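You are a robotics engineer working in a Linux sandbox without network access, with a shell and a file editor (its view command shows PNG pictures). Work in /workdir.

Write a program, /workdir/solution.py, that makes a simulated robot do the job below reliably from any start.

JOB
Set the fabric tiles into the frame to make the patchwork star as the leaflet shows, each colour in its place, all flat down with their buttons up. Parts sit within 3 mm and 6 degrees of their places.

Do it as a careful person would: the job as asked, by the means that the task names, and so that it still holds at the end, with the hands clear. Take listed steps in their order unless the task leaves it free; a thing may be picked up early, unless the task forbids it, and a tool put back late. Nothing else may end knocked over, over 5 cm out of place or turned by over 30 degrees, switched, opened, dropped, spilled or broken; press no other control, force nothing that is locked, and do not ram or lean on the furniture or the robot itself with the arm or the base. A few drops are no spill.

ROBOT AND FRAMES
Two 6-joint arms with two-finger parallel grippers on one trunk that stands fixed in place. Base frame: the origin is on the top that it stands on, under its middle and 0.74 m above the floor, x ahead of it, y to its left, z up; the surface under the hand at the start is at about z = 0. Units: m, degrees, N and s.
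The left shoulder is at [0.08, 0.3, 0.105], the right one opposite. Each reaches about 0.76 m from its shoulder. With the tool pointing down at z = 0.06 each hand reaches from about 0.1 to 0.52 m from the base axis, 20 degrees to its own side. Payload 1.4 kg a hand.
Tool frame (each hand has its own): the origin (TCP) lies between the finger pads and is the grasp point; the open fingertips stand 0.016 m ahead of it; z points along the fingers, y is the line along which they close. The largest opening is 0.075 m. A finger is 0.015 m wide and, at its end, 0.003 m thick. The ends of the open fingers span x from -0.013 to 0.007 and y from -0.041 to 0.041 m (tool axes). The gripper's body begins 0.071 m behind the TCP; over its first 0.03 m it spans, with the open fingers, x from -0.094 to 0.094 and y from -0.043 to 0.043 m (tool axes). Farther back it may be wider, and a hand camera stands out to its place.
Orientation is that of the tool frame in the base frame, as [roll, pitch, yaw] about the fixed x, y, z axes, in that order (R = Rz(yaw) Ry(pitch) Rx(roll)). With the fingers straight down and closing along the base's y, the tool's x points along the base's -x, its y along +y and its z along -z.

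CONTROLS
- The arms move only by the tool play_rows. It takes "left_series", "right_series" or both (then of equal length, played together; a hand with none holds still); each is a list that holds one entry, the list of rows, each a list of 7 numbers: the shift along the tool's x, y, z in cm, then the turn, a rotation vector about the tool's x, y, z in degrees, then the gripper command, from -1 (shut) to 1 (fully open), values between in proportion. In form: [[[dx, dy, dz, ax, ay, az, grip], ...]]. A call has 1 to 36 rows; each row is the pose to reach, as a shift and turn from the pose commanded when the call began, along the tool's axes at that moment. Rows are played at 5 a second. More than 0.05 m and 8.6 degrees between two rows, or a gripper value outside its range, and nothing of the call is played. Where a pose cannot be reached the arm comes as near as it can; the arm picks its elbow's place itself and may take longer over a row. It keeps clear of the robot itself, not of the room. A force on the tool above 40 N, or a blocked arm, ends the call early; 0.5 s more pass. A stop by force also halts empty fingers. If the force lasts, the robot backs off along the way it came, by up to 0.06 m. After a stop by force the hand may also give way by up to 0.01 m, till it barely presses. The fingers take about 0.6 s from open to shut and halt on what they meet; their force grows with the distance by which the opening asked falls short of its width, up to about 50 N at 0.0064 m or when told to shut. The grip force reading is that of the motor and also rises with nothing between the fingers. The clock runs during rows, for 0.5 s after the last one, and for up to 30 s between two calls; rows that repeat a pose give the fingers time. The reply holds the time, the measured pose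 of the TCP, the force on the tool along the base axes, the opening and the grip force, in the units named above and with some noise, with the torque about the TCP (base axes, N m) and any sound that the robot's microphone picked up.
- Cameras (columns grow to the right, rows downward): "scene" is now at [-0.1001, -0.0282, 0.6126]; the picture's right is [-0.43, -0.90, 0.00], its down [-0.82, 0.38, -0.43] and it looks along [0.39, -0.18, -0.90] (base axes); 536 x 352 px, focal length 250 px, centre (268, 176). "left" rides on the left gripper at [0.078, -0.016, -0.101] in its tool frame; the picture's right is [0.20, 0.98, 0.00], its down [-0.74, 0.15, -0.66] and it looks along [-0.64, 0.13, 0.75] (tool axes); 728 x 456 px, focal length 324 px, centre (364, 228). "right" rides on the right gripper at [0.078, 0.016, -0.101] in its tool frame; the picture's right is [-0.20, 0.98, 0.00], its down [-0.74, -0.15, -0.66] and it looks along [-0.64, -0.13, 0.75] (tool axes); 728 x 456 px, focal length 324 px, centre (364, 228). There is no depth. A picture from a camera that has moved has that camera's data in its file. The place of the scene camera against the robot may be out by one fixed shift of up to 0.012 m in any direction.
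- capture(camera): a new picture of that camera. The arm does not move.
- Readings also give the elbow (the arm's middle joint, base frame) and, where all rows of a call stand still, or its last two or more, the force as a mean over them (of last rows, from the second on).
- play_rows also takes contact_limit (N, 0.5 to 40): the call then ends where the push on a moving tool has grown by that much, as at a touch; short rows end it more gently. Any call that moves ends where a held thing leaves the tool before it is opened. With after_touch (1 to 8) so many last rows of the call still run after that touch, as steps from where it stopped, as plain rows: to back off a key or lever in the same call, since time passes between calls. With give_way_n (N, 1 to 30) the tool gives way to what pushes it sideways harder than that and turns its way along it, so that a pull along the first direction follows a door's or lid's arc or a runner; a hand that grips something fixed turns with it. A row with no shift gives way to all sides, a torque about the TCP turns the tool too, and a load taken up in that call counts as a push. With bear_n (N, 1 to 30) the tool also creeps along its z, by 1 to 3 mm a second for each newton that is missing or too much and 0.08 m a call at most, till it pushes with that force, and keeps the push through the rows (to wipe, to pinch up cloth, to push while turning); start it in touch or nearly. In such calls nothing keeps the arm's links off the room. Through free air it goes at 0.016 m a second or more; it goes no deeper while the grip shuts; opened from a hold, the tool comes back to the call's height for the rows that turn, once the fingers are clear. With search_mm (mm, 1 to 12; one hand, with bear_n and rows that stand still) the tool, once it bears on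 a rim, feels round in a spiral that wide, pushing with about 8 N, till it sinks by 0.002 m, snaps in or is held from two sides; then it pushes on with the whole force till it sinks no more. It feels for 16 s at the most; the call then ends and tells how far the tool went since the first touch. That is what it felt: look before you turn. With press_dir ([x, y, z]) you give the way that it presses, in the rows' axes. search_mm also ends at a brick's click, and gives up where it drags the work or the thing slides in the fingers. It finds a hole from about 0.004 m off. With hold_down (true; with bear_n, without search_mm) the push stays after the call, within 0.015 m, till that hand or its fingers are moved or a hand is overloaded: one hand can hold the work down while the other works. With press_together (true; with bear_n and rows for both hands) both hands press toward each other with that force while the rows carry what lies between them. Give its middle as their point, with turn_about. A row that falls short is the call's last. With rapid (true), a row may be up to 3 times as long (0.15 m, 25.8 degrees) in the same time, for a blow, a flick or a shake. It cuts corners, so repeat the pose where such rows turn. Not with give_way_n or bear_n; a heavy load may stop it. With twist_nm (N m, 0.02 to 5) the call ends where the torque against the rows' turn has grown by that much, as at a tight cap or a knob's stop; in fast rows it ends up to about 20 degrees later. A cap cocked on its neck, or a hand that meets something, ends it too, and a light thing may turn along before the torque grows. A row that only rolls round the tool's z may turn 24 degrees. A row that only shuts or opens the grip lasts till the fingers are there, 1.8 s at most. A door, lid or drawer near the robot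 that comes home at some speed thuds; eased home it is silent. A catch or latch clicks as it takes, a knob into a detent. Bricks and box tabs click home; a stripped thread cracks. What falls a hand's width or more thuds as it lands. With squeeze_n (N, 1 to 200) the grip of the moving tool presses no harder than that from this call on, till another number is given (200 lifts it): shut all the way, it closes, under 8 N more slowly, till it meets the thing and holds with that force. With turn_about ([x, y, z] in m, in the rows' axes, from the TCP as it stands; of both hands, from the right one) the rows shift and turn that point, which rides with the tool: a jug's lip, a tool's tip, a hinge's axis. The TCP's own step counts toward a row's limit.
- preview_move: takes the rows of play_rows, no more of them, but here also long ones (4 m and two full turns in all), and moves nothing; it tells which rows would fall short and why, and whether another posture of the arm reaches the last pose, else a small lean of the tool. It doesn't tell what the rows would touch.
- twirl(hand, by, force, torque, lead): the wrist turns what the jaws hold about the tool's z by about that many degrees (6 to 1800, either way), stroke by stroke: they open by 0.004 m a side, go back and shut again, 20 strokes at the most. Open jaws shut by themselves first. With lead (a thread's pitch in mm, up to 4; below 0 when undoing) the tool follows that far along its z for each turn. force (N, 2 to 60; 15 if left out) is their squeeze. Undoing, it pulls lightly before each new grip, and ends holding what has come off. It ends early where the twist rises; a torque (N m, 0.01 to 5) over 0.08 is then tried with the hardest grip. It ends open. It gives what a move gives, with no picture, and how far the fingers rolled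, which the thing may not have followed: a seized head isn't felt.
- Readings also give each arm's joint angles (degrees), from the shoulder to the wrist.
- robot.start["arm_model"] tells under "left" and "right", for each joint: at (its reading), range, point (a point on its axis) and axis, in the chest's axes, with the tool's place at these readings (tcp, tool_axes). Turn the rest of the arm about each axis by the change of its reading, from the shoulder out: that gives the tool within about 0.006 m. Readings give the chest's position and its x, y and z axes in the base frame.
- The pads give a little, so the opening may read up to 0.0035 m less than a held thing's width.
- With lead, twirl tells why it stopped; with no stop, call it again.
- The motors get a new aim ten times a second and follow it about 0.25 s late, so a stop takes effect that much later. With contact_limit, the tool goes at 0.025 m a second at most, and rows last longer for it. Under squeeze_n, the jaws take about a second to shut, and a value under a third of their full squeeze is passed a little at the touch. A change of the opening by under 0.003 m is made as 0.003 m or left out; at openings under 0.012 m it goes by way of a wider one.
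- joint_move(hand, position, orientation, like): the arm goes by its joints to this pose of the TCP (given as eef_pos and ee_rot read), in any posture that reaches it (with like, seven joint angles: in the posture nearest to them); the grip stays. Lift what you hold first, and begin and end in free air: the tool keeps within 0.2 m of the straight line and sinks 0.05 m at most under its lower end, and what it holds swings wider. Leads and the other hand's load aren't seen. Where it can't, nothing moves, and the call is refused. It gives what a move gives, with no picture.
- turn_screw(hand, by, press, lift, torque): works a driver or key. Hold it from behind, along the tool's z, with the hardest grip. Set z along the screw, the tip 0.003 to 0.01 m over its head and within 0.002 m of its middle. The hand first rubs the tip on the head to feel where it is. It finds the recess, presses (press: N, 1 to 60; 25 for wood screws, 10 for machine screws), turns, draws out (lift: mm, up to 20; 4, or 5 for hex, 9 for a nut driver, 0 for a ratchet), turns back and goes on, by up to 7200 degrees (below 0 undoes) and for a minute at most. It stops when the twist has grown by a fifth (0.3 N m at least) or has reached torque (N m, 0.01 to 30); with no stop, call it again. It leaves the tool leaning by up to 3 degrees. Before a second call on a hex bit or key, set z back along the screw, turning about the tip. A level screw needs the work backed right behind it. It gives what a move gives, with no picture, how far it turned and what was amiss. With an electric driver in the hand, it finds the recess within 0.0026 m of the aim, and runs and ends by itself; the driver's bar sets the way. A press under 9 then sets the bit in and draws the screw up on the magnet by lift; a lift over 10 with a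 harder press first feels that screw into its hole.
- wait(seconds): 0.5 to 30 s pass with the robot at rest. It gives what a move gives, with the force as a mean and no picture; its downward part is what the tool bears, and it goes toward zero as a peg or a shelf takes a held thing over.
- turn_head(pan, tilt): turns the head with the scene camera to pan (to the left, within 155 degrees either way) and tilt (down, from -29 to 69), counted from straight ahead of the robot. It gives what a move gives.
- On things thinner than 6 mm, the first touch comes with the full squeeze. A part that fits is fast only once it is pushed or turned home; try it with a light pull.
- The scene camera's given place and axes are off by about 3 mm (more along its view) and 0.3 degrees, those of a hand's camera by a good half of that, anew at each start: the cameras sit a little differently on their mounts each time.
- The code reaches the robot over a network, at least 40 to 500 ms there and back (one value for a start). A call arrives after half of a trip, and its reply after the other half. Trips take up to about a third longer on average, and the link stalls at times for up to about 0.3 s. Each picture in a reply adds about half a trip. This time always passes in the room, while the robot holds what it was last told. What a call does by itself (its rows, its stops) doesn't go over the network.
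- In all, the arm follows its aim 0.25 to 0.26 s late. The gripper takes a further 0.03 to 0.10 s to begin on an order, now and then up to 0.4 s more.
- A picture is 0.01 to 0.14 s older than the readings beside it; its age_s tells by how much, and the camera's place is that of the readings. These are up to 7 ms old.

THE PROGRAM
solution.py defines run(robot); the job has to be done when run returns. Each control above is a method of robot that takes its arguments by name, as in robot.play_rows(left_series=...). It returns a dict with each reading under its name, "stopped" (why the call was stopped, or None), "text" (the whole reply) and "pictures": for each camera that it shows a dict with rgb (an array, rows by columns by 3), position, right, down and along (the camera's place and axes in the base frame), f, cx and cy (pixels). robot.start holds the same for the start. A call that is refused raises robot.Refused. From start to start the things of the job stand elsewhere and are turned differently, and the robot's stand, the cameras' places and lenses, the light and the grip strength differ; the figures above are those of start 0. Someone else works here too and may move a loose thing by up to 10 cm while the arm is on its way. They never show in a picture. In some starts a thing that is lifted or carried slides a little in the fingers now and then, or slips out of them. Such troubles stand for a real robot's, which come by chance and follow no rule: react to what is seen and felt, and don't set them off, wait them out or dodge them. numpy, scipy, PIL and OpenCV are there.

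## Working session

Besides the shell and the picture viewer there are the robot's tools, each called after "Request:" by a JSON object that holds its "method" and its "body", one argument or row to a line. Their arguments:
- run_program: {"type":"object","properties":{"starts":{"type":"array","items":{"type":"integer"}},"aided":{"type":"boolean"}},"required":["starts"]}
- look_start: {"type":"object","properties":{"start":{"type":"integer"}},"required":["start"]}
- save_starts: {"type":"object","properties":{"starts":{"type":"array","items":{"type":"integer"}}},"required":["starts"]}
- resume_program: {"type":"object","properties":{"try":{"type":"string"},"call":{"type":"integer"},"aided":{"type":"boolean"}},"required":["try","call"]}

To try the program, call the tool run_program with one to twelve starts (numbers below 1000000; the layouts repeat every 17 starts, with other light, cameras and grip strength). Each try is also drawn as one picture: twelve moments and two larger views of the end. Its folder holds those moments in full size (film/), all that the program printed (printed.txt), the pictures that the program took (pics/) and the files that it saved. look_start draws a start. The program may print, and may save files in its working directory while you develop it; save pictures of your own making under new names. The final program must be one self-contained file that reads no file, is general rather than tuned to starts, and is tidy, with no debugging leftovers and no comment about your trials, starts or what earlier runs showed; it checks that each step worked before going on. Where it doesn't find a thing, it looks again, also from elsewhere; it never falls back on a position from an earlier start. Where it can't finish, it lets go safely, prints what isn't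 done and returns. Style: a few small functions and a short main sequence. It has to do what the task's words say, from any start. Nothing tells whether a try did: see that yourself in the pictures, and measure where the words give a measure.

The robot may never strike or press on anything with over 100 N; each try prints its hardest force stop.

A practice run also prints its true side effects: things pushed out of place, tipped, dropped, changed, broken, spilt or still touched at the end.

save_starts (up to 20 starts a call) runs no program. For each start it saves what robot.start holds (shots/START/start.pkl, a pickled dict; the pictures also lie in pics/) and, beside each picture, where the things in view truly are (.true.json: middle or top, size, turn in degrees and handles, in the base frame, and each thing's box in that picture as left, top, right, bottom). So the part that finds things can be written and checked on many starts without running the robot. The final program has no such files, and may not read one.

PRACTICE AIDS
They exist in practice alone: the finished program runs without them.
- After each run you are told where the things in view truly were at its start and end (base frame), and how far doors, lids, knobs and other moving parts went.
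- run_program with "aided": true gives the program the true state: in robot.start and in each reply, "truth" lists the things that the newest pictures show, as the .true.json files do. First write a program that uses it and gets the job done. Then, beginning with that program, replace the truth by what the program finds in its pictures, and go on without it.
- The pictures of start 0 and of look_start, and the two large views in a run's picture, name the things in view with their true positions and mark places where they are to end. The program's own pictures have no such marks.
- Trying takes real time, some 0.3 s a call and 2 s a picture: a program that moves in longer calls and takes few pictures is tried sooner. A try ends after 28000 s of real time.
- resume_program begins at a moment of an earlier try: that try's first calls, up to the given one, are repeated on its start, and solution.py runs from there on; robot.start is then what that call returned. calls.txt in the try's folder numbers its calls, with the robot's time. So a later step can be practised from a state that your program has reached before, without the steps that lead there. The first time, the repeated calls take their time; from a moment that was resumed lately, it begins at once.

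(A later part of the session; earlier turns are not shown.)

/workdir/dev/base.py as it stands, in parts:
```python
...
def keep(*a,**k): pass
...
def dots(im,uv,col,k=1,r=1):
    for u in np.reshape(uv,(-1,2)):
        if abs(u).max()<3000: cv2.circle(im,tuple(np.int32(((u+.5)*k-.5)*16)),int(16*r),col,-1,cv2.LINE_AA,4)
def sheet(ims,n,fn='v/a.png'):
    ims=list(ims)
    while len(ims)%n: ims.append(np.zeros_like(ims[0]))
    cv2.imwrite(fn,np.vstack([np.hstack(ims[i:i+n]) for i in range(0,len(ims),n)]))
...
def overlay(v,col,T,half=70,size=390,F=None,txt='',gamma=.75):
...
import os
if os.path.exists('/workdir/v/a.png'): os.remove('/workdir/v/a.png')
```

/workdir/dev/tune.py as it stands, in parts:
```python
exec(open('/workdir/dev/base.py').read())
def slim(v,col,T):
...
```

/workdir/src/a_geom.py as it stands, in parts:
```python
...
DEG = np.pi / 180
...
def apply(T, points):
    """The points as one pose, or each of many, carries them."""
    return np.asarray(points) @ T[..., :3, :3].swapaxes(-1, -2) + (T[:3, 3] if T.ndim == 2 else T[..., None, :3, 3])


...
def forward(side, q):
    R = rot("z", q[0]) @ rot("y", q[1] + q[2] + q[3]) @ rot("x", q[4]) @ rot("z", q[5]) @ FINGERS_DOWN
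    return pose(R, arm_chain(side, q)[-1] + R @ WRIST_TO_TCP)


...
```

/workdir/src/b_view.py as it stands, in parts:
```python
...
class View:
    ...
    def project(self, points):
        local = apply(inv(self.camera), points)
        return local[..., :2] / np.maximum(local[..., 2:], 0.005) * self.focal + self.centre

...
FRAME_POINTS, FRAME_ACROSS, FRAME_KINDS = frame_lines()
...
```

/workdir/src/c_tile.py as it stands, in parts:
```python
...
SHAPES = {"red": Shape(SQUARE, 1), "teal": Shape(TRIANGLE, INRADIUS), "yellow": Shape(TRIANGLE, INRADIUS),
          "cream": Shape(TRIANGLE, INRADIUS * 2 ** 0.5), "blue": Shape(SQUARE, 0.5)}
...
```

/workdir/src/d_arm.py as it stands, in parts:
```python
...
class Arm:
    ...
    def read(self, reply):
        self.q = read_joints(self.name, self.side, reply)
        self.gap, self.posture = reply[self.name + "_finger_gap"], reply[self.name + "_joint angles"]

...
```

Request:
{"method": "run_program", "body": {
  "starts": [4],
  "aided": true
}}

```text
start 4: the program crashed; ended at 1228 s after 539 calls; force stops 0; side effects: none; picture: runs/012_start4/film.png
truly, at the start (base frame, m): patchwork frame middle [0.319, 0.005, 0.009], turned -85.0 degrees; large square tile middle [0.415, 0.198, 0.02], turned 162.0 degrees; large triangle tile middle [0.499, 0.414, 0.02], turned -139.0 degrees; small triangle tile middle [0.317, 0.394, 0.02], turned -83.0 degrees; small triangle tile middle [0.266, 0.317, 0.02], turned 54.0 degrees; small square tile middle [0.325, 0.185, 0.02], turned -88.0 degrees; large triangle tile middle [0.409, 0.363, 0.02], turned 91.0 degrees; small triangle tile middle [0.224, 0.168, 0.02], turned -107.0 degrees; small square tile middle [0.191, 0.252, 0.017],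 turned 71.0 degrees; large triangle tile middle [0.481, -0.207, 0.02], turned -170.0 degrees; small triangle tile middle [0.156, -0.312, 0.012], turned -121.0 degrees; small square tile middle [0.383, -0.246, 0.02], turned -117.0 degrees; large triangle tile middle [0.358, -0.397, 0.02], turned 20.0 degrees; small triangle tile middle [0.296, -0.321, 0.02], turned -164.0 degrees; small triangle tile middle [0.143, -0.206, 0.012], turned 162.0 degrees; small square tile middle [0.282, -0.434, 0.02], turned 177.0 degrees
truly, at the end (base frame, m): patchwork frame middle [0.319, 0.005, 0.009], turned -85.0 degrees; large square tile middle [0.319, 0.005, 0.022], turned 94.0 degrees; large triangle tile middle [0.231, -0.001, 0.022], turned 140.0 degrees; small triangle tile middle [0.254, -0.027, 0.022], turned 95.0 degrees; small triangle tile middle [0.34, 0.073, 0.022], turned 94.0 degrees; small square tile middle [0.325, 0.185, 0.02], turned -89.0 degrees; large triangle tile middle [0.312, 0.093, 0.022], turned 49.0 degrees; small triangle tile middle [0.383, 0.036, 0.022], turned -86.0 degrees; small triangle tile middle [0.252, 0.026, 0.022], turned -175.0 degrees; small square tile middle [0.191, 0.252, 0.017], turned 71.0 degrees; large triangle tile middle [0.231, -0.002, 0.046], turned 139.0 degrees; small triangle tile middle [0.156, -0.312, 0.012], turned -121.0 degrees; small triangle tile middle [0.387, -0.016, 0.022], turned 5.0 degrees; small square tile middle [0.383, -0.246, 0.02], turned -117.0 degrees; large triangle tile middle [0.358, -0.397, 0.02], turned 20.0 degrees; small triangle tile middle [0.35, -0.059, 0.022], turned -175.0 degrees
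Traceback (most recent call last):
  File "solution.py", line 1150, in set_colour
    spot = bring_home(bench, colour, spot)
  File "solution.py", line 1123, in bring_home
    pick_up(bench, arm, tile)
    ~~~~~~~^^^^^^^^^^^^^^^^^^
  File "solution.py", line 1031, in pick_up
    raise Trouble("the fingers missed the button")
<run_path>.Trouble: the fingers missed the button

During handling of the above exception, another exception occurred:

Traceback (most recent call last):
  File "solution.py", line 1203, in run
    try: _run(Spy(robot))
         ~~~~^^^^^^^^^^^^
  File "solution.py", line 1165, in run
    set_colour(bench, colour)
    ~~~~~~~~~~^^^^^^^^^^^^^^^
  File "solution.py", line 1153, in set_colour
    moved = recover(bench)
  File "solution.py", line 1143, in recover
    let_go(arm)
    ~~~~~~^^^^^
  File "solution.py", line 1040, in let_go
    arm.grip(0.027)
    ~~~~~~~~^^^^^^^
  File "solution.py", line 814, in grip
    self.play([self.aim] * 2, **options)
    ~~~~~~~~~^^^^^^^^^^^^^^^^^^^^^^^^^^^
  File "solution.py", line 744, in play
    raise Trouble(reply["stopped"] or "a pose was out of reach")
<run_path>.Trouble: a pose was out of reach
```

```bash
cd /workdir; wc runs/012_start4/debug.txt; head -110 runs/012_start4/debug.txt | cut -c1-170
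```

```text
  426  6244 34527 runs/012_start4/debug.txt
[9 16] frame 0.95 of 295 [ 5.08  4.16 -1.05 -0.05  0.04 -3.91]
[11 21] frame 0.98 of 292 [ 0.41 -1.81  1.32 -0.14  0.   -0.09]
[13 25] frame 0.94 of 350 [-1.24 -1.26 -0.31 -0.05  0.16 -0.32]
[15 30] frame 0.93 of 319 [ 0.06  0.46 -0.87 -0.13  0.08  0.11]
[17 34] frame 0.93 of 357 [ 0.53  0.24  0.31  0.14 -0.08  0.17]
[21 43] frame 0.98 of 302 [-8.31 -5.49 -4.82 -1.4   2.52 -1.41]
[23 48] frame 0.98 of 300 [-0.8   2.1  -0.56  0.05  0.09  0.28]
[25 52] frame 0.96 of 356 [-1.03  0.1   0.1  -0.2   0.36  0.09]
[27 56] frame 0.92 of 318 [ 0.76  0.29  0.64 -0.14  0.05 -0.13]
[29 60] frame 0.97 of 348 [ 0.28  0.04 -0.36 -0.07 -0.04  0.09]
[32 65] ===== red left [0.41 0.19 0.02]
[34 68] examine [(89, np.float64(0.91), np.float64(0.84), 1)] vs true [ 0.6  2.  -0.6] yaw 0 tilt 1/0
[34 68] grasp 0.1205185108433788 0.0 [-13.9   32.7   -6.86 -26.47  -2.21  10.12]
[36 71] refit 0.90 0.90 vs true [ 0.2  2.2 -0.9] yaw 0 tilt 1/0
[38 76] refit 0.97 0.78 vs true [ 0.3  1.6 -0.5] yaw 0 tilt 1/0
[38 76] align [-1.73  0.98  2.46  0.29  0.09 -0.15] [ 0.4   0.41  0.05 -0.43 -0.31 -0.26]
[39 81] touch 20.0 got 14.0 [ 1.02  0.4  -6.04  0.18 -0.23  0.06] [0.5, -0.1, 4.0]
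[41 82] load 0.74 0.71 [-0.42  0.84  0.38] [ 1.17  3.75 -0.55] 0.013
[41 82] seat 0 0.08727966160545247 [-49.98  33.35  -9.02 -28.66  -3.06 -21.56]
[43 88] load 0.91 0.76 [ 0.13 -0.35  1.8 ] [-0.62 -2.92 -0.2 ] 0.013
[43 88] frame 0.98 of 227 [-1.03 -0.59 -0.07 -0.19 -0.06 -0.18]
[45 93] load 0.91 0.76 [ 0.26 -0.23  1.92] [-0.36 -2.74 -0.16] 0.013
[45 93] frame 0.97 of 237 [ 0.28 -0.28  0.55 -0.34 -0.03  0.06]
[45 93] align [-0.19  2.01  0.18 -0.36 -0.05 -0.19] [ 0.06  0.42 -0.45  0.26  0.3  -0.06]
[47 97] load 0.86 0.74 [ 0.61 -1.14  0.92] [-0.65 -1.93 -0.09] 0.013
[47 97] frame 0.98 of 242 [ 0.11  0.81 -0.52 -0.05  0.09  0.1 ]
[47 97] align [-0.25  2.15 -2.98  0.01 -1.46 -0.02] [ 0.12 -0.41 -0.3   0.03  0.32 -0.24]
[49 101] load 0.81 0.76 [ 0.44 -0.59  1.58] [-0.3  -2.86  0.22] 0.013
[49 101] frame 0.97 of 241 [-0.02 -0.03 -0.19 -0.06 -0.07 -0.11]
[49 101] align [-0.94 -1.28 -1.72 -0.15  0.49 -0.61] [ 0.25 -0.63 -0.26 -0.09 -0.12  0.07]
[51 105] load 0.91 0.76 [ 0.32 -0.4   1.81] [-0.39 -2.63 -0.15] 0.013
[51 105] frame 0.98 of 234 [-1.19 -0.72 -0.4  -0.02  0.04 -0.24]
[51 105] align [ 0.3  -1.6   1.47 -0.01  0.28  0.6 ] [ 0.12 -0.36 -0.29  0.03  0.23  0.18]
[52 109] touch 20.0 got 8.8 [  3.71   1.04 -11.24   0.05   0.24  -0.6 ] [0.4, -0.1, 2.6]
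[53 109] sunk -8.2 vs true [ 2. -4. -6.] yaw -1 tilt 0/1 F[0.319, 0.005] -85.0
[57 114] frame 0.88 of 297 [ 1.19  0.5   0.12  0.08 -0.15  0.26]
[57 114] CHECK 0.68 0.87 [ 0.84  1.08  0.42  2.14 -1.77  2.61] vs true [ 1. -3. -3.] yaw -1 tilt 0/4 F[0.319, 0.005] -85.0
[60 120] ===== teal right [ 0.29 -0.32  0.02]
[62 123] examine [(18, np.float64(0.75), np.float64(0.52), 2)] vs true [ 6.2 -1.3 -6.4] yaw -3 tilt 2/0
[62 123] grasp 0.17296375733657426 0.0 [ -0.35   6.    30.39 -37.89  -1.48  11.22]
[64 126] refit 0.81 0.61 vs true [ 4.7 -0.5 -4.5] yaw -1 tilt 1/0
[66 130] refit 0.88 0.51 vs true [ 5.9 -0.7 -4.9] yaw -1 tilt 2/0
[66 130] align [-1.14 -0.96  1.88 -0.24  0.26 -0.61] [-0.19  0.41 -0.06 -0.04  0.16  0.17]
[67 135] touch 20.0 got 11.6 [-0.5  -0.22 -8.4   0.17 -0.25 -0.04] [-0.1, 0.2, 7.2]
[69 137] load 0.44 0.37 [3.71 0.18 0.05] [ 0.05 -2.44 -5.69] 0.0129
[69 137] seat 3 0.13449986630692015 [ 35.24  37.58 -15.59 -20.35   1.33 -37.95]
[71 142] load 0.68 0.37 [-0.1  -0.05  0.27] [-0.03 -1.82  1.03] 0.013
[71 142] frame 0.92 of 182 [-1.84 -0.62 -1.23 -0.33  0.03  0.27]
[73 147] load 0.64 0.38 [-0.12 -0.03  0.18] [-0.03 -2.08  1.36] 0.013
[73 147] frame 0.94 of 167 [ 0.51 -0.81  0.18 -0.08 -0.14 -0.13]
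[73 147] align [-2.68 -1.48  1.75 -0.33  0.45  0.06] [-0.39  0.29  0.05 -0.34  0.35  0.15]
[75 151] load 0.68 0.37 [-0.08  0.    0.33] [-0.03 -1.3   0.45] 0.013
[75 151] frame 0.92 of 171 [ 0.99 -0.27 -0.14  0.03 -0.19 -0.08]
[75 151] align [-0.14  0.71  0.09  0.07 -0.61  0.98] [-0.29  0.64 -0.48  0.15  0.37  0.02]
[77 155] load 0.86 0.37 [-0.08 -0.06  0.34] [ 0.01 -1.37  0.81] 0.013
[77 155] frame 0.92 of 157 [ 0.44 -0.79 -0.43  0.03  0.04 -0.2 ]
[77 155] align [-0.09  1.22 -6.47 -0.42 -0.92 -0.22] [ 0.02 -0.36 -0.65  0.14  0.02 -0.29]
[79 159] load 0.71 0.38 [-0.11  0.01  0.26] [-0.03 -1.92  1.24] 0.013
[79 159] frame 0.93 of 172 [ 0.11  0.25 -0.04 -0.04 -0.01 -0.04]
[79 159] align [ 1.36 -0.12 -0.99  0.23  0.4  -0.81] [ 0.12 -0.74 -0.24  0.08 -0.12 -0.06]
[80 164] touch 20.0 got 11.5 [-0.28  1.53 -8.57 -0.75 -0.99  0.12] [1.9, 0.6, 1.2]
[81 164] sunk -5.5 vs true [-0.8 -0.1 -4. ] yaw 4 tilt 0/3 F[0.319, 0.005] -85.0
[85 169] frame 0.91 of 255 [-0.55 -0.1   0.14 -0.01  0.04  0.15]
[85 169] CHECK 0.72 0.40 [-1.2   0.74  0.03  1.65  0.56 -0.66] vs true [0.7 0.5 0. ] yaw -0 tilt 0/0 F[0.319, 0.005] -85.0
[85 169] ===== teal left [0.21 0.16 0.02]
[89 178] examine [(25, np.float64(0.86), np.float64(0.51), 2)] vs true [ 0.7  1.7 -2.2] yaw -2 tilt 2/0
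[89 178] grasp 0.3951276148442531 0.0 [-41.56  -3.95  40.05 -36.49  -5.12 -36.79]
[91 182] refit 0.63 0.51 vs true [-0.4  1.8 -0.2] yaw -1 tilt 1/0
[93 187] refit 0.74 0.33 vs true [-0.2  1.7  0.1] yaw -1 tilt 1/0
[93 187] align [-0.99  0.14  0.07 -0.42  0.08 -0.53] [-0.4   0.02  0.1  -0.29  0.4   0.31]
[94 192] touch 20.0 got 13.6 [-1.38  0.04 -6.38 -0.46 -0.26  0.21] [1.5, -1.6, 6.5]
[96 194] load 0.45 0.23 [3.42 1.1  0.05] [-0.06 -2.83 -5.35] 0.013
[96 194] seat 0 0.19258392214584408 [-40.89  45.58 -28.33 -15.01  -2.24 -20.53]
[98 199] load 0.49 0.21 [-0.01 -0.07 -0.01] [-0.06 -1.77  0.29] 0.013
[98 199] frame 0.82 of 197 [-0.45  0.82 -0.37  0.11  0.01 -0.01]
[100 204] load 0.55 0.24 [-0.05  0.01  0.3 ] [-0.09 -3.45  1.39] 0.013
[100 204] frame 0.74 of 215 [-0.41 -0.1   0.59 -0.04 -0.04 -0.09]
[100 204] align [-0.83 -0.78  0.71 -0.08  1.82 -0.95] [-0.12  0.24  0.01 -0.12  0.17  0.06]
[102 208] load 0.45 0.21 [ 0.1  -0.19  0.47] [-0.04  1.68  0.43] 0.013
[102 208] frame 0.81 of 181 [-0.89 -0.44 -0.25  0.06 -0.02 -0.08]
[102 208] align [ 0.74  0.37 -6.   -0.22 -5.54  0.83] [-0.   -0.1  -0.95  0.67  0.2   0.12]
[104 213] load 0.57 0.23 [-0.08 -0.21  0.29] [ 0.05 -2.9   1.05] 0.013
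[104 213] frame 0.84 of 194 [ 0.61 -0.2  -0.05 -0.01 -0.07  0.11]
[104 213] align [-0.41  2.33 -3.37  0.05  3.57 -0.72] [ 0.35 -1.11 -0.17  0.03 -0.25 -0.26]
[106 217] load 0.57 0.23 [-0.08 -0.05 -0.05] [-0.06 -2.85  0.83] 0.013
[106 217] frame 0.83 of 206 [ 1.07  0.64 -0.16 -0.03 -0.03  0.14]
[106 217] align [-0.53 -0.45  1.11 -0.36  0.34  0.13] [-0.06 -0.62 -0.79  0.41  0.32  0.16]
[107 222] touch 20.0 got 9.6 [  1.19   1.13 -10.38  -0.48  -0.28  -0.29] [6.2, -5.6, 3.5]
[108 222] sunk -7.4 vs true [-0.9  0.2 -3. ] yaw 4 tilt 0/5 F[0.319, 0.005] -85.0
[112 228] frame 0.87 of 303 [ 0.11 -0.2  -0.28 -0.03  0.08 -0.05]
[112 228] CHECK 0.79 0.44 [ 1.43  0.83 -0.   -0.32 -3.85 -2.46] vs true [-0.6  0.5  0. ] yaw 1 tilt 0/0 F[0.319, 0.005] -85.0
[112 228] ===== teal right [ 0.15 -0.3   0.02]
[115 236] TEXT play_rows ["right hand out of reach, approached as far as the arm can: row 12 (row 12: the arm would meet the robot's body; short by 0.013 m and 1.0 degree
[115 236] TROUBLE a pose was out of reach
[115 236] ===== teal right [ 0.15 -0.3   0.02]
[116 237] TEXT play_rows ["right hand out of reach, approached as far as the arm can: row 2 (row 2: the arm would meet the robot's body; short by 0.016 m and 3.0 degrees)
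[116 237] TROUBLE a pose was out of reach
[116 237] ===== teal right [ 0.15 -0.3   0.02]
[117 238] TEXT play_rows ["right hand out of reach, approached as far as the arm can: row 2 (row 2: the arm would meet the robot's body; short by 0.016 m and 3.0 degrees)
[117 238] TROUBLE a pose was out of reach
[117 238] ===== teal right [ 0.15 -0.3   0.02]
[118 239] TEXT play_rows ["right hand out of reach, approached as far as the arm can: row 2 (row 2: the arm would meet the robot's body; short by 0.016 m and 3.0 degrees)
[118 239] TROUBLE a pose was out of reach
[118 239] ===== teal right [ 0.15 -0.3   0.02]
[119 240] TEXT play_rows ["right hand out of reach, approached as far as the arm can: row 2 (row 2: the arm would meet the robot's body; short by 0.016 m and 3.0 degrees)
[119 240] TROUBLE a pose was out of reach
[125 253] ===== teal left [0.3  0.39 0.02]
[127 255] examine [(29, np.float64(0.94), np.float64(0.52), 0)] vs true [ 0.8  4.8 -3.3] yaw 0 tilt 0/0
[127 255] grasp 0.2478275330262614 0.0 [ 29.3   10.73  24.84 -35.97  -3.21  36.89]
[129 261] refit 0.88 0.60 vs true [-1.4  4.7 -2.2] yaw -1 tilt 1/0
```

```bash
cd /workdir && grep -E "=====|CHECK|TROUBLE|TEXT|sunk|set down" runs/012_start4/debug.txt | cut -c1-200 | head -80
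```

```text
[32 65] ===== red left [0.41 0.19 0.02]
[53 109] sunk -8.2 vs true [ 2. -4. -6.] yaw -1 tilt 0/1 F[0.319, 0.005] -85.0
[57 114] CHECK 0.68 0.87 [ 0.84  1.08  0.42  2.14 -1.77  2.61] vs true [ 1. -3. -3.] yaw -1 tilt 0/4 F[0.319, 0.005] -85.0
[60 120] ===== teal right [ 0.29 -0.32  0.02]
[81 164] sunk -5.5 vs true [-0.8 -0.1 -4. ] yaw 4 tilt 0/3 F[0.319, 0.005] -85.0
[85 169] CHECK 0.72 0.40 [-1.2   0.74  0.03  1.65  0.56 -0.66] vs true [0.7 0.5 0. ] yaw -0 tilt 0/0 F[0.319, 0.005] -85.0
[85 169] ===== teal left [0.21 0.16 0.02]
[108 222] sunk -7.4 vs true [-0.9  0.2 -3. ] yaw 4 tilt 0/5 F[0.319, 0.005] -85.0
[112 228] CHECK 0.79 0.44 [ 1.43  0.83 -0.   -0.32 -3.85 -2.46] vs true [-0.6  0.5  0. ] yaw 1 tilt 0/0 F[0.319, 0.005] -85.0
[112 228] ===== teal right [ 0.15 -0.3   0.02]
[115 236] TEXT play_rows ["right hand out of reach, approached as far as the arm can: row 12 (row 12: the arm would meet the robot's body; short by 0.013 m and 1.0 degrees)"]
[115 236] TROUBLE a pose was out of reach
[115 236] ===== teal right [ 0.15 -0.3   0.02]
[116 237] TEXT play_rows ["right hand out of reach, approached as far as the arm can: row 2 (row 2: the arm would meet the robot's body; short by 0.016 m and 3.0 degrees)"]
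[116 237] TROUBLE a pose was out of reach
[116 237] ===== teal right [ 0.15 -0.3   0.02]
[117 238] TEXT play_rows ["right hand out of reach, approached as far as the arm can: row 2 (row 2: the arm would meet the robot's body; short by 0.016 m and 3.0 degrees)"]
[117 238] TROUBLE a pose was out of reach
[117 238] ===== teal right [ 0.15 -0.3   0.02]
[118 239] TEXT play_rows ["right hand out of reach, approached as far as the arm can: row 2 (row 2: the arm would meet the robot's body; short by 0.016 m and 3.0 degrees)"]
[118 239] TROUBLE a pose was out of reach
[118 239] ===== teal right [ 0.15 -0.3   0.02]
[119 240] TEXT play_rows ["right hand out of reach, approached as far as the arm can: row 2 (row 2: the arm would meet the robot's body; short by 0.016 m and 3.0 degrees)"]
[119 240] TROUBLE a pose was out of reach
[125 253] ===== teal left [0.3  0.39 0.02]
[147 304] sunk -4.6 vs true [ 1.5  0.3 -1. ] yaw 0 tilt 0/2 F[0.319, 0.005] -85.0
[151 310] CHECK 0.80 0.42 [-2.07  1.16 -0.    0.23  2.7  -0.92] vs true [1.5 0.3 0. ] yaw 0 tilt 0/0 F[0.319, 0.005] -85.0
[163 333] ===== teal right [ 0.15 -0.28  0.02]
[166 343] TEXT play_rows ["right hand out of reach, approached as far as the arm can: row 12 (row 12: the arm would meet the robot's body; short by 0.019 m and 1.0 degrees)"]
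[166 343] TROUBLE a pose was out of reach
[166 343] ===== teal right [ 0.15 -0.28  0.02]
[167 344] TEXT play_rows ["right hand out of reach, approached as far as the arm can: row 2 (row 2: the arm would meet the robot's body; short by 0.018 m and 3.0 degrees)"]
[167 344] TROUBLE a pose was out of reach
[167 344] ===== teal right [ 0.15 -0.28  0.02]
[168 345] TEXT play_rows ["right hand out of reach, approached as far as the arm can: row 2 (row 2: the arm would meet the robot's body; short by 0.017 m and 2.0 degrees)"]
[168 345] TROUBLE a pose was out of reach
[168 345] ===== teal right [ 0.15 -0.28  0.02]
[169 346] TEXT play_rows ["right hand out of reach, approached as far as the arm can: row 2 (row 2: the arm would meet the robot's body; short by 0.018 m and 2.0 degrees)"]
[169 346] TROUBLE a pose was out of reach
[169 346] ===== teal right [ 0.15 -0.28  0.02]
[170 347] TEXT play_rows ["right hand out of reach, approached as far as the arm can: row 2 (row 2: the arm would meet the robot's body; short by 0.018 m and 2.0 degrees)"]
[170 347] TROUBLE a pose was out of reach
[176 360] ===== teal right [ 0.17 -0.3   0.02]
[177 364] TEXT play_rows ["right hand out of reach, approached as far as the arm can: row 9 (row 9: the arm would meet the robot's body; short by 0.015 m and 3.0 degrees)"]
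[177 364] TROUBLE a pose was out of reach
[177 364] ===== teal right [ 0.17 -0.3   0.02]
[178 365] TEXT play_rows ["right hand out of reach, approached as far as the arm can: row 2 (row 2: the arm would meet the robot's body; short by 0.014 m and 4.0 degrees)"]
[178 365] TROUBLE a pose was out of reach
[178 365] ===== teal right [ 0.17 -0.3   0.02]
[179 366] TEXT play_rows ["right hand out of reach, approached as far as the arm can: row 2 (row 2: the arm would meet the robot's body; short by 0.016 m and 3.0 degrees)"]
[179 366] TROUBLE a pose was out of reach
[179 366] ===== teal right [ 0.17 -0.3   0.02]
[180 367] TEXT play_rows ["right hand out of reach, approached as far as the arm can: row 2 (row 2: the arm would meet the robot's body; short by 0.017 m and 3.0 degrees)"]
[180 367] TROUBLE a pose was out of reach
[180 367] ===== teal right [ 0.17 -0.3   0.02]
[181 368] TEXT play_rows ["right hand out of reach, approached as far as the arm can: row 2 (row 2: the arm would meet the robot's body; short by 0.018 m and 3.0 degrees)"]
[181 368] TROUBLE a pose was out of reach
[194 392] ===== yellow right [ 0.14 -0.2   0.02]
[195 397] TEXT play_rows ["right hand out of reach, approached as far as the arm can: row 21 (row 21: the arm would meet the robot's body; short by 0.004 m and 1.0 degrees)"]
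[195 397] TROUBLE a pose was out of reach
[195 397] ===== yellow right [ 0.14 -0.2   0.02]
[196 398] TEXT play_rows ["right hand out of reach, approached as far as the arm can: row 2 (row 2: the arm would meet the robot's body; short by 0.006 m and 2.0 degrees)"]
[196 398] TROUBLE a pose was out of reach
[196 398] ===== yellow right [ 0.14 -0.2   0.02]
[197 400] TEXT play_rows ["right hand out of reach, approached as far as the arm can: row 2 (row 2: the arm would meet the robot's body; short by 0.006 m and 2.0 degrees)"]
[197 400] TROUBLE a pose was out of reach
[197 400] ===== yellow right [ 0.14 -0.2   0.02]
[198 401] TEXT play_rows ["right hand out of reach, approached as far as the arm can: row 2 (row 2: the arm would meet the robot's body; short by 0.005 m and 2.0 degrees)"]
[198 401] TROUBLE a pose was out of reach
[198 401] ===== yellow right [ 0.14 -0.2   0.02]
[199 402] TEXT play_rows ["right hand out of reach, approached as far as the arm can: row 2 (row 2: the arm would meet the robot's body; short by 0.006 m and 2.0 degrees)"]
[199 402] TROUBLE a pose was out of reach
[199 402] ===== yellow left [0.25 0.3  0.02]
[222 453] sunk -8.9 vs true [-3.3  0.4 -7. ] yaw -5 tilt 0/2 F[0.319, 0.005] -85.0
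[226 458] CHECK 0.90 0.45 [ 0.58 -1.21  0.04 -0.65 -0.29 -0.46] vs true [-0.7  0.1  0. ] yaw 1 tilt 0/0 F[0.319, 0.005] -85.0
[228 465] ===== yellow left [0.15 0.46 0.02]
[236 487] TROUBLE the fingers missed the button
[238 491] ===== yellow left [0.15 0.46 0.02]
[259 538] sunk -4.2 vs true [-0.9  0.  -1. ] yaw -1 tilt 0/2 F[0.319, 0.005] -85.0
[263 543] CHECK 0.92 0.61 [-1.4   1.27  0.01  2.84  0.71  0.81] vs true [-1.  -0.9  0. ] yaw -0 tilt 0/0 F[0.319, 0.005] -85.0
```

View /workdir/runs/012_start4/film.png

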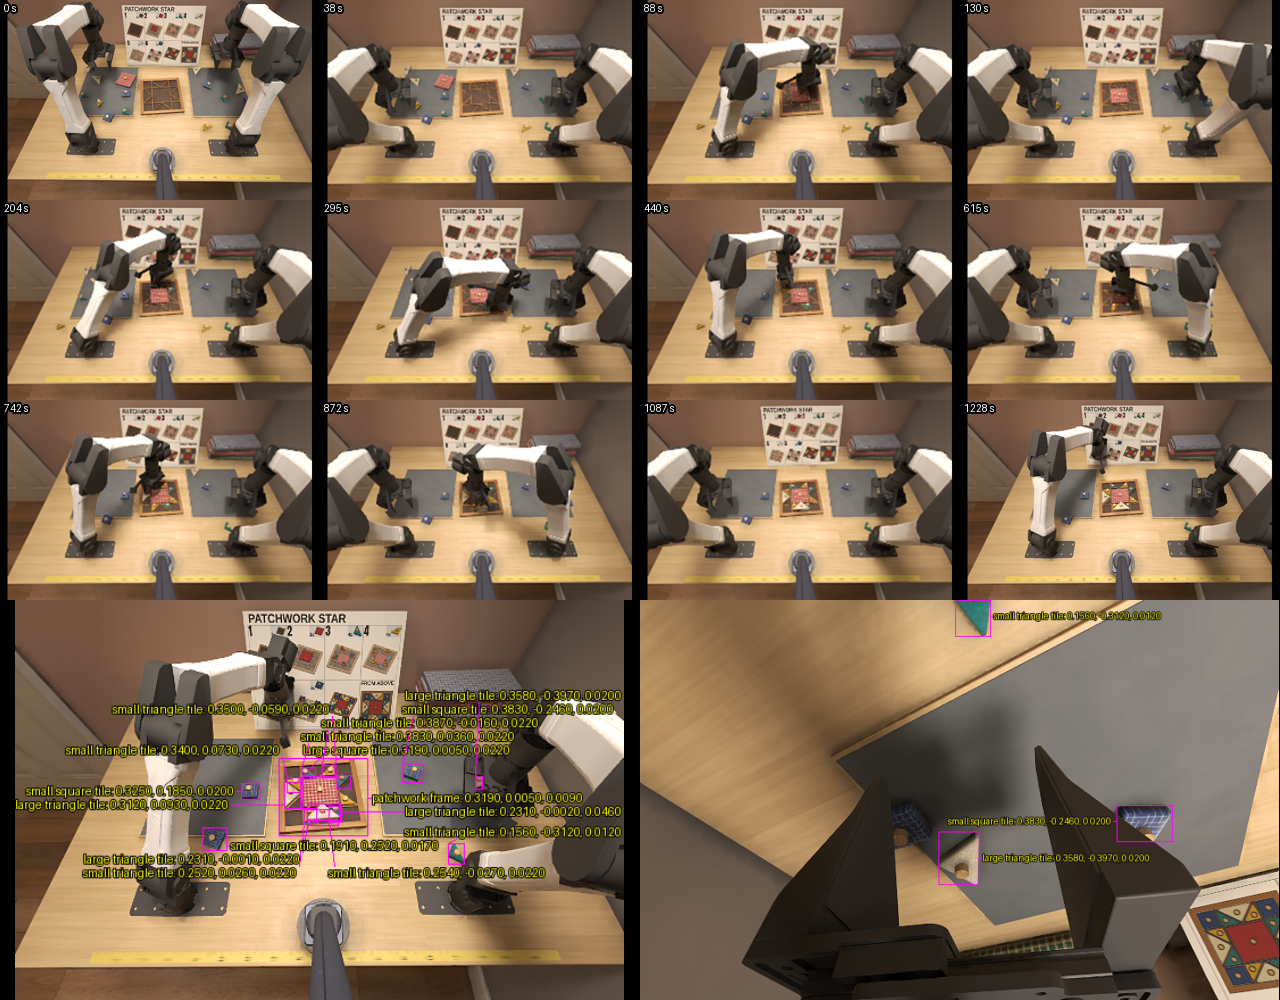

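```bash
cd /workdir && cat > /tmp/c.py <<'E'
exec(open('dev/base.py').read())
for r in ('011_start4','011_start38'):
    L=pickle.load(open(f'runs/{r}/log.pkl','rb'))
    for side in (1,-1):
        for mode in ('d12','d24','s24','ramp','vert','vertfast'):
            X=[l for l in L if l[0]==side and l[1]==mode];e=np.array([l[2]-l[3] for l in X])/DEG
            p=np.array([(forward(side,l[2])-forward(side,l[3]))[:3,3] for l in X])*1000
            print(r[4:],side,mode.ljust(8),e.mean(0),e.std(0),p.std(0))
E
python3 /tmp/c.py; head -30 runs/011_start4/calls.txt | cut -c1-150;  grep -E "=====|CHECK|TROUBLE|sunk|set down" runs/012_start4/debug.txt | cut -c1-200 | sed -n '60,120p'
```

```text
1 0.9 s joint_move
2 1.8 s joint_move
3 3.1 s play_rows
4 4.2 s play_rows
5 8.6 s play_rows
6 9.7 s play_rows
7 10.8 s play_rows
8 15.4 s play_rows
9 16.5 s play_rows
10 17.6 s play_rows
11 21.9 s play_rows
12 23.1 s play_rows
13 24.1 s play_rows
14 28.5 s play_rows
15 29.6 s play_rows
16 30.7 s play_rows
17 35.2 s play_rows
18 36.5 s play_rows
19 37.6 s play_rows
20 41.9 s play_rows
21 43.0 s play_rows
22 44.1 s play_rows
23 48.4 s play_rows
24 49.5 s play_rows
25 50.6 s play_rows
26 58.5 s play_rows
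27 59.7 s play_rows
28 60.8 s play_rows
29 68.5 s play_rows
30 69.6 s play_rows
[263 543] CHECK 0.92 0.61 [-1.4   1.27  0.01  2.84  0.71  0.81] vs true [-1.  -0.9  0. ] yaw -0 tilt 0/0 F[0.319, 0.005] -85.0
[277 570] ===== yellow right [ 0.15 -0.19  0.02]
[300 628] sunk -5.4 vs true [ 30.7 -24.1   0. ] yaw -180 tilt 0/0 F[0.319, 0.005] -85.0
[304 632] CHECK 0.84 0.44 [-0.22 -0.07  0.01 -0.57  1.49 -0.06] vs true [ 30.7 -24.1   0. ] yaw -180 tilt 0/0 F[0.319, 0.005] -85.0
[306 640] ===== yellow right [ 0.14 -0.4   0.02]
[324 689] sunk -3.3 vs true [ 0.1  0.7 -1. ] yaw 1 tilt 0/2 F[0.319, 0.005] -85.0
[328 694] CHECK 0.67 0.49 [ 1.46 -0.01  0.   -1.18 -2.75 -1.49] vs true [0.  0.9 0. ] yaw 0 tilt 0/0 F[0.319, 0.005] -85.0
[331 702] ===== cream left [0.4  0.34 0.02]
[352 747] sunk -4.5 vs true [-0.4  0.4 -1. ] yaw 1 tilt 0/3 F[0.319, 0.005] -85.0
[356 752] CHECK 0.79 0.45 [ 0.2  -1.47 -0.07 -1.48  0.33 -0.43] vs true [-0.4 -0.6  0. ] yaw 1 tilt 0/0 F[0.319, 0.005] -85.0
[356 752] ===== cream left [0.49 0.42 0.02]
[385 818] sunk -4.3 vs true [-0.4 -0.6 -1. ] yaw 0 tilt 0/1 F[0.319, 0.005] -85.0
[389 823] CHECK 0.65 0.11 [-1.63 -1.93 -0.02 -0.62  1.52 -0.2 ] vs true [-0.4 -0.6  0. ] yaw 0 tilt 0/0 F[0.319, 0.005] -85.0
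[389 823] ===== cream right [0.25 0.   0.01]
[393 833] ===== cream right [ 0.47 -0.2   0.02]
[414 881] sunk -22.7 vs true [ 0.6 -1.4  0. ] yaw 1 tilt 0/0 F[0.319, 0.005] -85.0
[418 886] CHECK 0.17 -0.52 [  1.32 -14.03   0.14   4.18  -8.91  -7.61] vs true [ 0.6 -1.6  0. ] yaw 0 tilt 0/0 F[0.319, 0.005] -85.0
[418 886] ===== cream right [0.25 0.   0.01]
[420 889] ===== cream left [ 0.11 -0.08  0.02]
[424 900] ===== cream left [0.55 0.18 0.02]
[430 913] TROUBLE the hand can't get at the tile
[430 913] ===== cream left [0.55 0.18 0.02]
[436 931] ===== cream right [ 0.54 -0.1   0.02]
[452 981] TROUBLE the fingers missed the button
[454 984] ===== cream right [ 0.54 -0.1   0.02]
[462 1000] TROUBLE the hand can't get at the tile
[462 1000] ===== cream right [ 0.54 -0.1   0.02]
[470 1021] TROUBLE the hand can't get at the tile
[470 1021] ===== cream right [ 0.54 -0.1   0.02]
[478 1042] TROUBLE the hand can't get at the tile
[478 1042] ===== cream right [ 0.54 -0.1   0.02]
[486 1062] TROUBLE the hand can't get at the tile
[486 1062] ===== cream left [0.53 0.01 0.02]
[492 1082] ===== cream right [ 0.53 -0.2   0.02]
[500 1102] TROUBLE the hand can't get at the tile
[500 1102] ===== cream right [ 0.53 -0.2   0.02]
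[506 1121] TROUBLE the hand can't get at the tile
[506 1121] ===== cream right [ 0.53 -0.2   0.02]
[512 1140] TROUBLE the hand can't get at the tile
[512 1140] ===== cream right [ 0.53 -0.2   0.02]
[518 1159] TROUBLE the hand can't get at the tile
[518 1159] ===== cream right [ 0.53 -0.2   0.02]
[524 1179] TROUBLE the hand can't get at the tile
[524 1179] ===== cream left [0.53 0.08 0.02]
[538 1226] TROUBLE the fingers missed the buttonTraceback (most recent call last):
  File "/tmp/c.py", line 3, in <module>
    L=pickle.load(open(f'runs/{r}/log.pkl','rb'))
                  ~~~~^^^^^^^^^^^^^^^^^^^^^^^^^^
FileNotFoundError: [Errno 2] No such file or directory: 'runs/011_start4/log.pkl'
```

```bash
cd /workdir && sed -i "s/('011_start4','011_start38')/('011_start38',)/" /tmp/c.py && python3 /tmp/c.py; ls runs/012_start4/pics | head -8; ls runs/012_start4/pics | wc -l; du -sh runs/012_start4/pics; grep -E "align|touch" runs/012_start4/debug.txt | cut -c1-120 | sed -n '20,70p'
```

```text
start38 1 d12      [-0.05  0.4   0.39 -0.14  0.26 -0.  ] [0.06 0.15 0.19 0.32 0.19 0.08] [1.93 0.88 1.17]
start38 1 d24      [ 0.02  0.42  0.29  0.2   0.36 -0.03] [0.05 0.23 0.37 0.21 0.16 0.06] [1.14 0.67 1.4 ]
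start38 1 s24      [0.02 0.19 0.26 0.05 0.23 0.06] [0.04 0.45 0.19 0.18 0.16 0.05] [1.48 0.77 3.35]
start38 1 ramp     [ 0.04  0.09 -0.4   0.06 -0.04  0.04] [0.11 0.21 0.14 0.12 0.09 0.07] [0.37 0.95 0.96]
start38 1 vert     [-0.43  0.1   0.67 -0.67 -0.5  -0.46] [0.09 0.25 0.3  0.22 0.11 0.13] [0.56 0.52 2.03]
start38 1 vertfast [-0.34  0.23  0.43 -0.49 -0.48 -0.54] [0.13 0.18 0.27 0.15 0.12 0.17] [0.66 0.82 1.34]
start38 -1 d12      [ 0.02 -0.05 -0.05 -0.1  -0.05 -0.05] [0.09 0.13 0.11 0.12 0.04 0.12] [0.47 0.41 0.88]
start38 -1 d24      [-0.01 -0.06 -0.2   0.01 -0.05 -0.07] [0.07 0.06 0.08 0.04 0.05 0.11] [0.44 0.33 0.42]
start38 -1 s24      [ 0.03 -0.11 -0.23  0.05 -0.01 -0.06] [0.05 0.16 0.19 0.09 0.05 0.06] [0.83 0.4  1.05]
start38 -1 ramp     [-0.02  0.24 -0.27  0.01 -0.04 -0.  ] [0.09 0.08 0.08 0.14 0.07 0.16] [0.57 0.37 0.24]
start38 -1 vert     [-0.38  0.44  0.52 -0.4  -0.65 -0.58] [0.12 0.28 0.13 0.15 0.09 0.14] [0.6  0.63 1.4 ]
start38 -1 vertfast [-0.52  0.7   0.38 -0.47 -0.63 -0.49] [0.13 0.15 0.14 0.21 0.11 0.09] [0.52 0.55 0.44]
000_left.json
000_left.png
000_right.json
000_right.png
000_scene.json
000_scene.png
007_scene.json
007_scene.png
444
103M	runs/012_start4/pics
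[106 217] align [-0.53 -0.45  1.11 -0.36  0.34  0.13] [-0.06 -0.62 -0.79  0.41  0.32  0.16]
[107 222] touch 20.0 got 9.6 [  1.19   1.13 -10.38  -0.48  -0.28  -0.29] [6.2, -5.6, 3.5]
[131 265] align [-0.69 -0.26 -1.12  0.14 -0.33  0.56] [ 0.02 -0.38  0.07 -0.05  0.1  -0.26]
[132 270] touch 20.0 got 12.0 [-0.73  0.45 -7.98  0.28 -0.58  0.1 ] [1.9, 1.3, 4.5]
[139 287] align [-1.17  1.81  0.01 -0.43  0.74  1.84] [ 0.05  0.36 -0.35 -0.16  0.32  0.23]
[141 291] align [ 1.69 -1.42  1.65  0.73 -0.16 -2.03] [-0.06  0.55 -0.22  0.23  0.27 -0.2 ]
[143 296] align [ 0.36  1.08 -5.4  -0.84  0.47  1.34] [ 0.17 -0.34 -0.31  0.24 -0.03  0.19]
[145 300] align [-1.53 -0.49 -0.91 -0.   -1.58 -1.38] [-0.21 -0.44 -0.32  0.19  0.35 -0.06]
[146 304] touch 20.0 got 12.4 [ 0.55 -0.37 -7.54 -0.64  0.29  0.38] [-0.1, -1.2, 1.5]
[207 419] align [-1.13  0.02  1.29  0.15  0.03  0.24] [-0.2   0.23  0.13 -0.26 -0.11 -0.08]
[208 424] touch 20.0 got 12.4 [-0.82  0.16 -7.55 -0.48 -0.08  0.32] [-0.9, 1.0, 7.2]
[214 436] align [-1.08 -0.68  1.05  0.24 -1.54 -2.11] [ 0.2   0.26 -0.09 -0.15 -0.26  0.  ]
[216 440] align [-0.14 -0.43 -5.05  0.24  1.81  2.21] [-0.06 -0.76  0.05 -0.05  0.31  0.12]
[218 444] align [-0.39  0.43  4.06  0.05 -0.45  1.23] [ 0.26  0.24 -0.24  0.04 -0.46 -0.29]
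[220 448] align [-0.31 -0.63 -0.95 -0.18 -0.97 -2.5 ] [ 0.17  0.07 -0.28 -0.   -0.16 -0.26]
[221 453] touch 20.0 got 8.1 [ -0.62  -1.22 -11.99   0.88  -0.19   0.43] [-1.3, 0.7, 4.8]
[234 476] align [ 0.01  0.97  0.4   0.37 -0.13 -0.1 ] [ 0.57  0.    0.26 -0.39 -0.34 -0.32]
[235 481] touch 20.0 got 11.8 [ 0.18  1.33 -8.24  0.22 -0.23 -0.2 ] [0.7, 1.6, 8.9]
[244 501] align [-0.66 -0.22 -0.41  0.39 -0.2  -0.03] [ 0.37  0.01  0.04 -0.25 -0.38 -0.21]
[245 506] touch 20.0 got 11.7 [-1.27  0.07 -8.34  0.06 -0.66  0.13] [1.4, -0.5, 6.8]
[251 521] align [-2.56  1.55  1.09  0.12 -0.36  0.04] [ 0.22  0.47 -0.37 -0.08 -0.19 -0.1 ]
[253 525] align [ 1.48  0.33 -2.45 -0.16 -0.12 -0.26] [ 0.19 -0.51  0.25 -0.44  0.01 -0.24]
[255 529] align [ 0.32 -0.7  -2.24 -0.05  0.03 -0.65] [ 0.02 -0.82  0.15 -0.21  0.1  -0.06]
[257 533] align [-0.5  -0.52  0.37  0.04  0.07  0.28] [ 0.1  -0.55 -0.09 -0.04  0.02  0.16]
[258 538] touch 20.0 got 12.8 [ 1.28 -0.23 -7.09  0.1  -0.39  0.01] [0.4, -1.1, 1.6]
[285 591] align [-0.84  0.77  0.8  -0.2   0.13  0.21] [-0.04  0.01  0.05 -0.17  0.22 -0.17]
[286 596] touch 20.0 got 12.8 [ 0.35  0.75 -7.18 -0.21 -0.11  0.04] [2.6, -2.6, 9.0]
[292 611] align [-0.73 -1.24 -7.24  0.22  0.06  1.4 ] [-0.05 -1.07  0.15 -0.    0.3   0.29]
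[294 615] align [-0.56 -1.14 -0.71  0.19 -0.07  0.76] [-0.29 -0.73 -0.4   0.17  0.   -0.28]
[296 619] align [ 2.22 -0.08  4.46 -0.07 -0.92 -0.54] [-0.4  -0.61  0.14  0.06 -0.11 -0.1 ]
[298 623] align [-0.76  0.14  0.89 -0.11  0.17 -1.46] [-0.39 -0.76  0.19 -0.14  0.02  0.27]
[299 628] touch 20.0 got 11.6 [ 0.77  0.05 -8.37  0.25 -1.19  0.  ] [-1.5, -0.9, 1.5]
[312 654] align [ 0.6   0.9   1.48 -0.37  0.22 -0.25] [ 0.03 -0.07  0.24 -0.36  0.39  0.08]
[313 659] touch 20.0 got 13.7 [ 0.22  0.33 -6.29 -0.27  0.02 -0.03] [-0.3, 0.0, 8.5]
[320 680] align [ 0.84 -2.24 -5.11  0.57 -0.45  0.22] [-0.2  -0.54 -0.41  0.26 -0.03 -0.08]
[322 684] align [ 0.41 -0.45  2.11 -0.15  0.07 -0.15] [-0.3  -0.28 -0.35  0.19 -0.13 -0.03]
[323 689] touch 20.0 got 13.7 [ 1.57  0.03 -6.23  0.22 -0.47  0.4 ] [-2.3, -2.9, -0.6]
[337 714] align [-2.37 -1.09  2.28 -0.29  0.04 -0.02] [-0.33  0.52 -0.24 -0.29  0.3   0.2 ]
[338 719] touch 20.0 got 8.2 [ -0.79   1.   -11.79  -0.68  -0.63   0.09] [0.1, 0.6, 6.4]
[344 730] align [-1.74  1.82  0.21 -0.14  0.53  0.16] [ 0.05  0.4  -0.35  0.04  0.21 -0.03]
[346 734] align [ 2.14  0.16 -3.14  0.09 -1.14 -0.2 ] [ 0.14 -0.49 -0.07  0.29  0.09 -0.2 ]
[348 738] align [-0.9  -0.34 -2.07  0.01  0.23 -0.2 ] [ 0.2  -0.9   0.11 -0.09 -0.05 -0.16]
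[350 742] align [ 1.01 -0.23  1.5  -0.14  0.37  0.38] [ 0.39 -0.61  0.11  0.19 -0.04 -0.14]
[351 747] touch 20.0 got 12.5 [ 1.24  1.79 -7.42  0.26 -0.35 -0.47] [0.2, -0.4, 2.1]
[366 776] align [ -0.81  -3.08 -10.88   1.76  -0.48   0.15] [ 0.02 -1.06 -0.58 -0.19 -0.33 -0.3 ]
[368 780] align [ 0.84  3.29  9.53 -1.46  0.71 -0.25] [ 0.03 -0.16 -0.05  0.03 -0.34 -0.05]
[370 785] align [ 0.12  0.93  2.1  -0.58  0.03  0.08] [ 0.02  0.08 -0.01  0.3  -0.11  0.04]
[371 790] touch 20.0 got 12.9 [ 3.39  5.67 -7.11 -0.85  0.46  0.01] [-0.8, 0.4, 2.7]
[377 802] align [-1.52 -0.58 -0.76  0.39 -0.18  0.18] [ 0.29 -0.2  -0.02 -0.19  0.03 -0.12]
[379 806] align [ 1.24 -0.22 -2.08  0.2   0.11  0.08] [ 0.02 -0.57  0.06 -0.11 -0.05 -0.28]
[381 810] align [ 1.01 -0.34 -1.53  0.16 -0.07  0.07] [ 0.02 -0.82  0.09 -0.08 -0.15 -0.14]
```

```bash
cd /workdir && cat > dev/show.py <<'E'
exec(open('/workdir/dev/base.py').read())
# show.py run tags|n,n,n [half] [size] [cols]
K=loadkeep(sys.argv[1]);sel=sys.argv[2].split(',');half=int(sys.argv[3]) if len(sys.argv)>3 else 75;size=int(sys.argv[4]) if len(sys.argv)>4 else 310
ims=[]
for k in K:
    if k['tag'] in sel or str(k['n']) in sel:
        v=kview(k);txt='%s %d %s'%(k['tag'],k['n'],k.get('col',''))
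        if half and 'T' in k: ims.append(overlay(v,k['col'],k['T'],half*(2 if k['col']=='red' else 1),size,k.get('F'),txt))
        elif not half:
            im=np.ascontiguousarray((v.rgb[...,::-1]*(.6+.4*v.clear[...,None])).astype(np.uint8))
            if 'T' in k: dots(im,v.project(apply(k['T'],SHAPES[k['col']].hull)),(255,0,255),1,1.5)
            if 'F' in k: dots(im,v.project(apply(k['F'],FRAME_POINTS)),(0,255,0))
            im=cv2.resize(im,(size,size*456//728),interpolation=cv2.INTER_AREA);cv2.putText(im,txt,(3,14),0,.45,(0,255,255),1);ims.append(im)
n=min(len(ims),1560//size);sheet(ims[:n*(3 if half else 4)],n)
E
cat >> dev/base.py <<'E'
def loadkeep(run):
    d=glob.glob('/workdir/runs/%s*'%run);d=[x for x in d if x.endswith(run)] or d;K=pickle.load(open(d[0]+'/keep.pkl','rb'))
    for k in K: k['dir']=d[0]
    return K
_kview=kview
def kview(k):
    if 'file' in k: k=dict(k,pic=dict(k['pic'],rgb=cv2.imread(k['dir']+'/pics/'+k['file'])[...,::-1]))
    return _kview(k)
E
python3 dev/show.py 012 69,73,96,102,104,133,134,139,210,214,383,389,391,393,418; python3 - <<'E'
exec(open('/workdir/dev/base.py').read().replace("os.remove","str"))
K=loadkeep('012');k=[k for k in K if k['n']==69][0]
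im=cv2.imread('/workdir/runs/012_start4/pics/069_right.png')[...,::-1];print(abs(im.astype(int)-k['pic']['rgb']).max())
E
grep -E "examine" runs/012_start4/debug.txt | sed 's/np.float64//g' | cut -c1-150 | tail -24
```

```text
[62 123] examine [(18, (0.75), (0.52), 2)] vs true [ 6.2 -1.3 -6.4] yaw -3 tilt 2/0
[89 178] examine [(25, (0.86), (0.51), 2)] vs true [ 0.7  1.7 -2.2] yaw -2 tilt 2/0
[127 255] examine [(29, (0.94), (0.52), 0)] vs true [ 0.8  4.8 -3.3] yaw 0 tilt 0/0
[203 410] examine [(20, (0.95), (0.35), 0)] vs true [-0.8  4.4 -4.9] yaw -1 tilt 0/0
[230 468] examine [(22, (0.92), (0.48), 1)] vs true [-2.8  3.2 -3.5] yaw 0 tilt 1/0
[240 493] examine [(22, (0.94), (0.48), 2)] vs true [-2.4  4.9 -3.4] yaw 0 tilt 2/0
[281 580] examine [(21, (0.82), (0.58), 1)] vs true [ 2.   2.3 -3.3] yaw 1 tilt 1/0
[308 644] examine [(15, (0.82), (0.41), 4)] vs true [-1.8 -3.1 -0.5] yaw 1 tilt 4/0
[333 705] examine [(30, (0.76), (0.54), 2)] vs true [ 4.6  4.5 -5.7] yaw -2 tilt 2/0
[362 765] examine [(38, (0.86), (0.62), 1), (39, (0.88), (0.62), 1)] vs true [-2.1  5.3  0.9] yaw 0 tilt 1/0
[395 837] examine [(25, (0.8), (0.4), 2)] vs true [ 3.   3.3 -4.1] yaw -0 tilt 2/0
[430 913] examine [(-4, (0.24), (0.26), 2), (4, (0.4), (0.26), 20), (11, (0.57), (0.67), 112)] vs true [234.  107.4   9.1] yaw -58 tilt 112/0
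[436 931] examine [(2, (0.36), (0.12), 4), (8, (0.53), (0.16), 14), (9, (0.48), (0.27), 154)] vs true [243.2  90.6   9.6] yaw 164 tilt 154/0
[446 959] examine [(2, (0.38), (0.28), 8), (8, (0.56), (0.29), 24), (4, (0.56), (0.27), 117)] vs true [196.5 226.8  -9.8] yaw 108 tilt 24/0
[462 1000] examine [(1, (0.51), (0.07), 13), (4, (0.51), (0.21), 16), (5, (0.72), (0.37), 122)] vs true [211.8 239.5  11. ] yaw -126 tilt 122/0
[470 1021] examine [(3, (0.51), (0.13), 9), (3, (0.47), (0.21), 16), (5, (0.71), (0.3), 128)] vs true [213.2 240.3  11.9] yaw -133 tilt 128/0
[478 1042] examine [(3, (0.46), (0.15), 7), (3, (0.54), (0.17), 31), (5, (0.68), (0.22), 120)] vs true [209.5 211.8  15.6] yaw 72 tilt 120/0
[486 1062] examine [(2, (0.47), (0.21), 7), (2, (0.55), (0.15), 32), (5, (0.58), (0.42), 69)] vs true [194.4 231.6  17.8] yaw 180 tilt 69/0
[500 1102] examine [(7, (0.6), (0.27), 13), (6, (0.61), (0.26), 21), (5, (0.65), (0.22), 119)] vs true [220.5 230.4 -11.3] yaw 114 tilt 13/0
[506 1121] examine [(3, (0.44), (0.25), 8), (6, (0.63), (0.27), 21), (5, (0.74), (0.31), 125)] vs true [216.9 225.8  -8. ] yaw 113 tilt 21/0
[512 1140] examine [(5, (0.49), (0.29), 11), (6, (0.61), (0.28), 21), (5, (0.71), (0.33), 121)] vs true [218. 231.  -9.] yaw 118 tilt 21/0
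[518 1159] examine [(3, (0.43), (0.23), 8), (6, (0.6), (0.26), 17), (5, (0.72), (0.33), 124)] vs true [220.2 230.2 -12.2] yaw 114 tilt 17/0
[524 1179] examine [(4, (0.45), (0.27), 8), (6, (0.61), (0.25), 20), (6, (0.71), (0.36), 122)] vs true [217.2 232.2  -7.2] yaw 116 tilt 20/0
[532 1205] examine [(2, (0.44), (0.22), 4), (9, (0.63), (0.35), 15), (7, (0.52), (0.44), 110)] vs true [252.4  48.5  -9.8] yaw 88 tilt 15/0[ WARN:0@0.394] global loadsave.cpp:275 findDecoder imread_('/workdir/runs/012_start4/pics/069_right.png'): can't open/read file: check file path/integrity
Traceback (most recent call last):
  File "<stdin>", line 3, in <module>
TypeError: 'NoneType' object is not subscriptable
```

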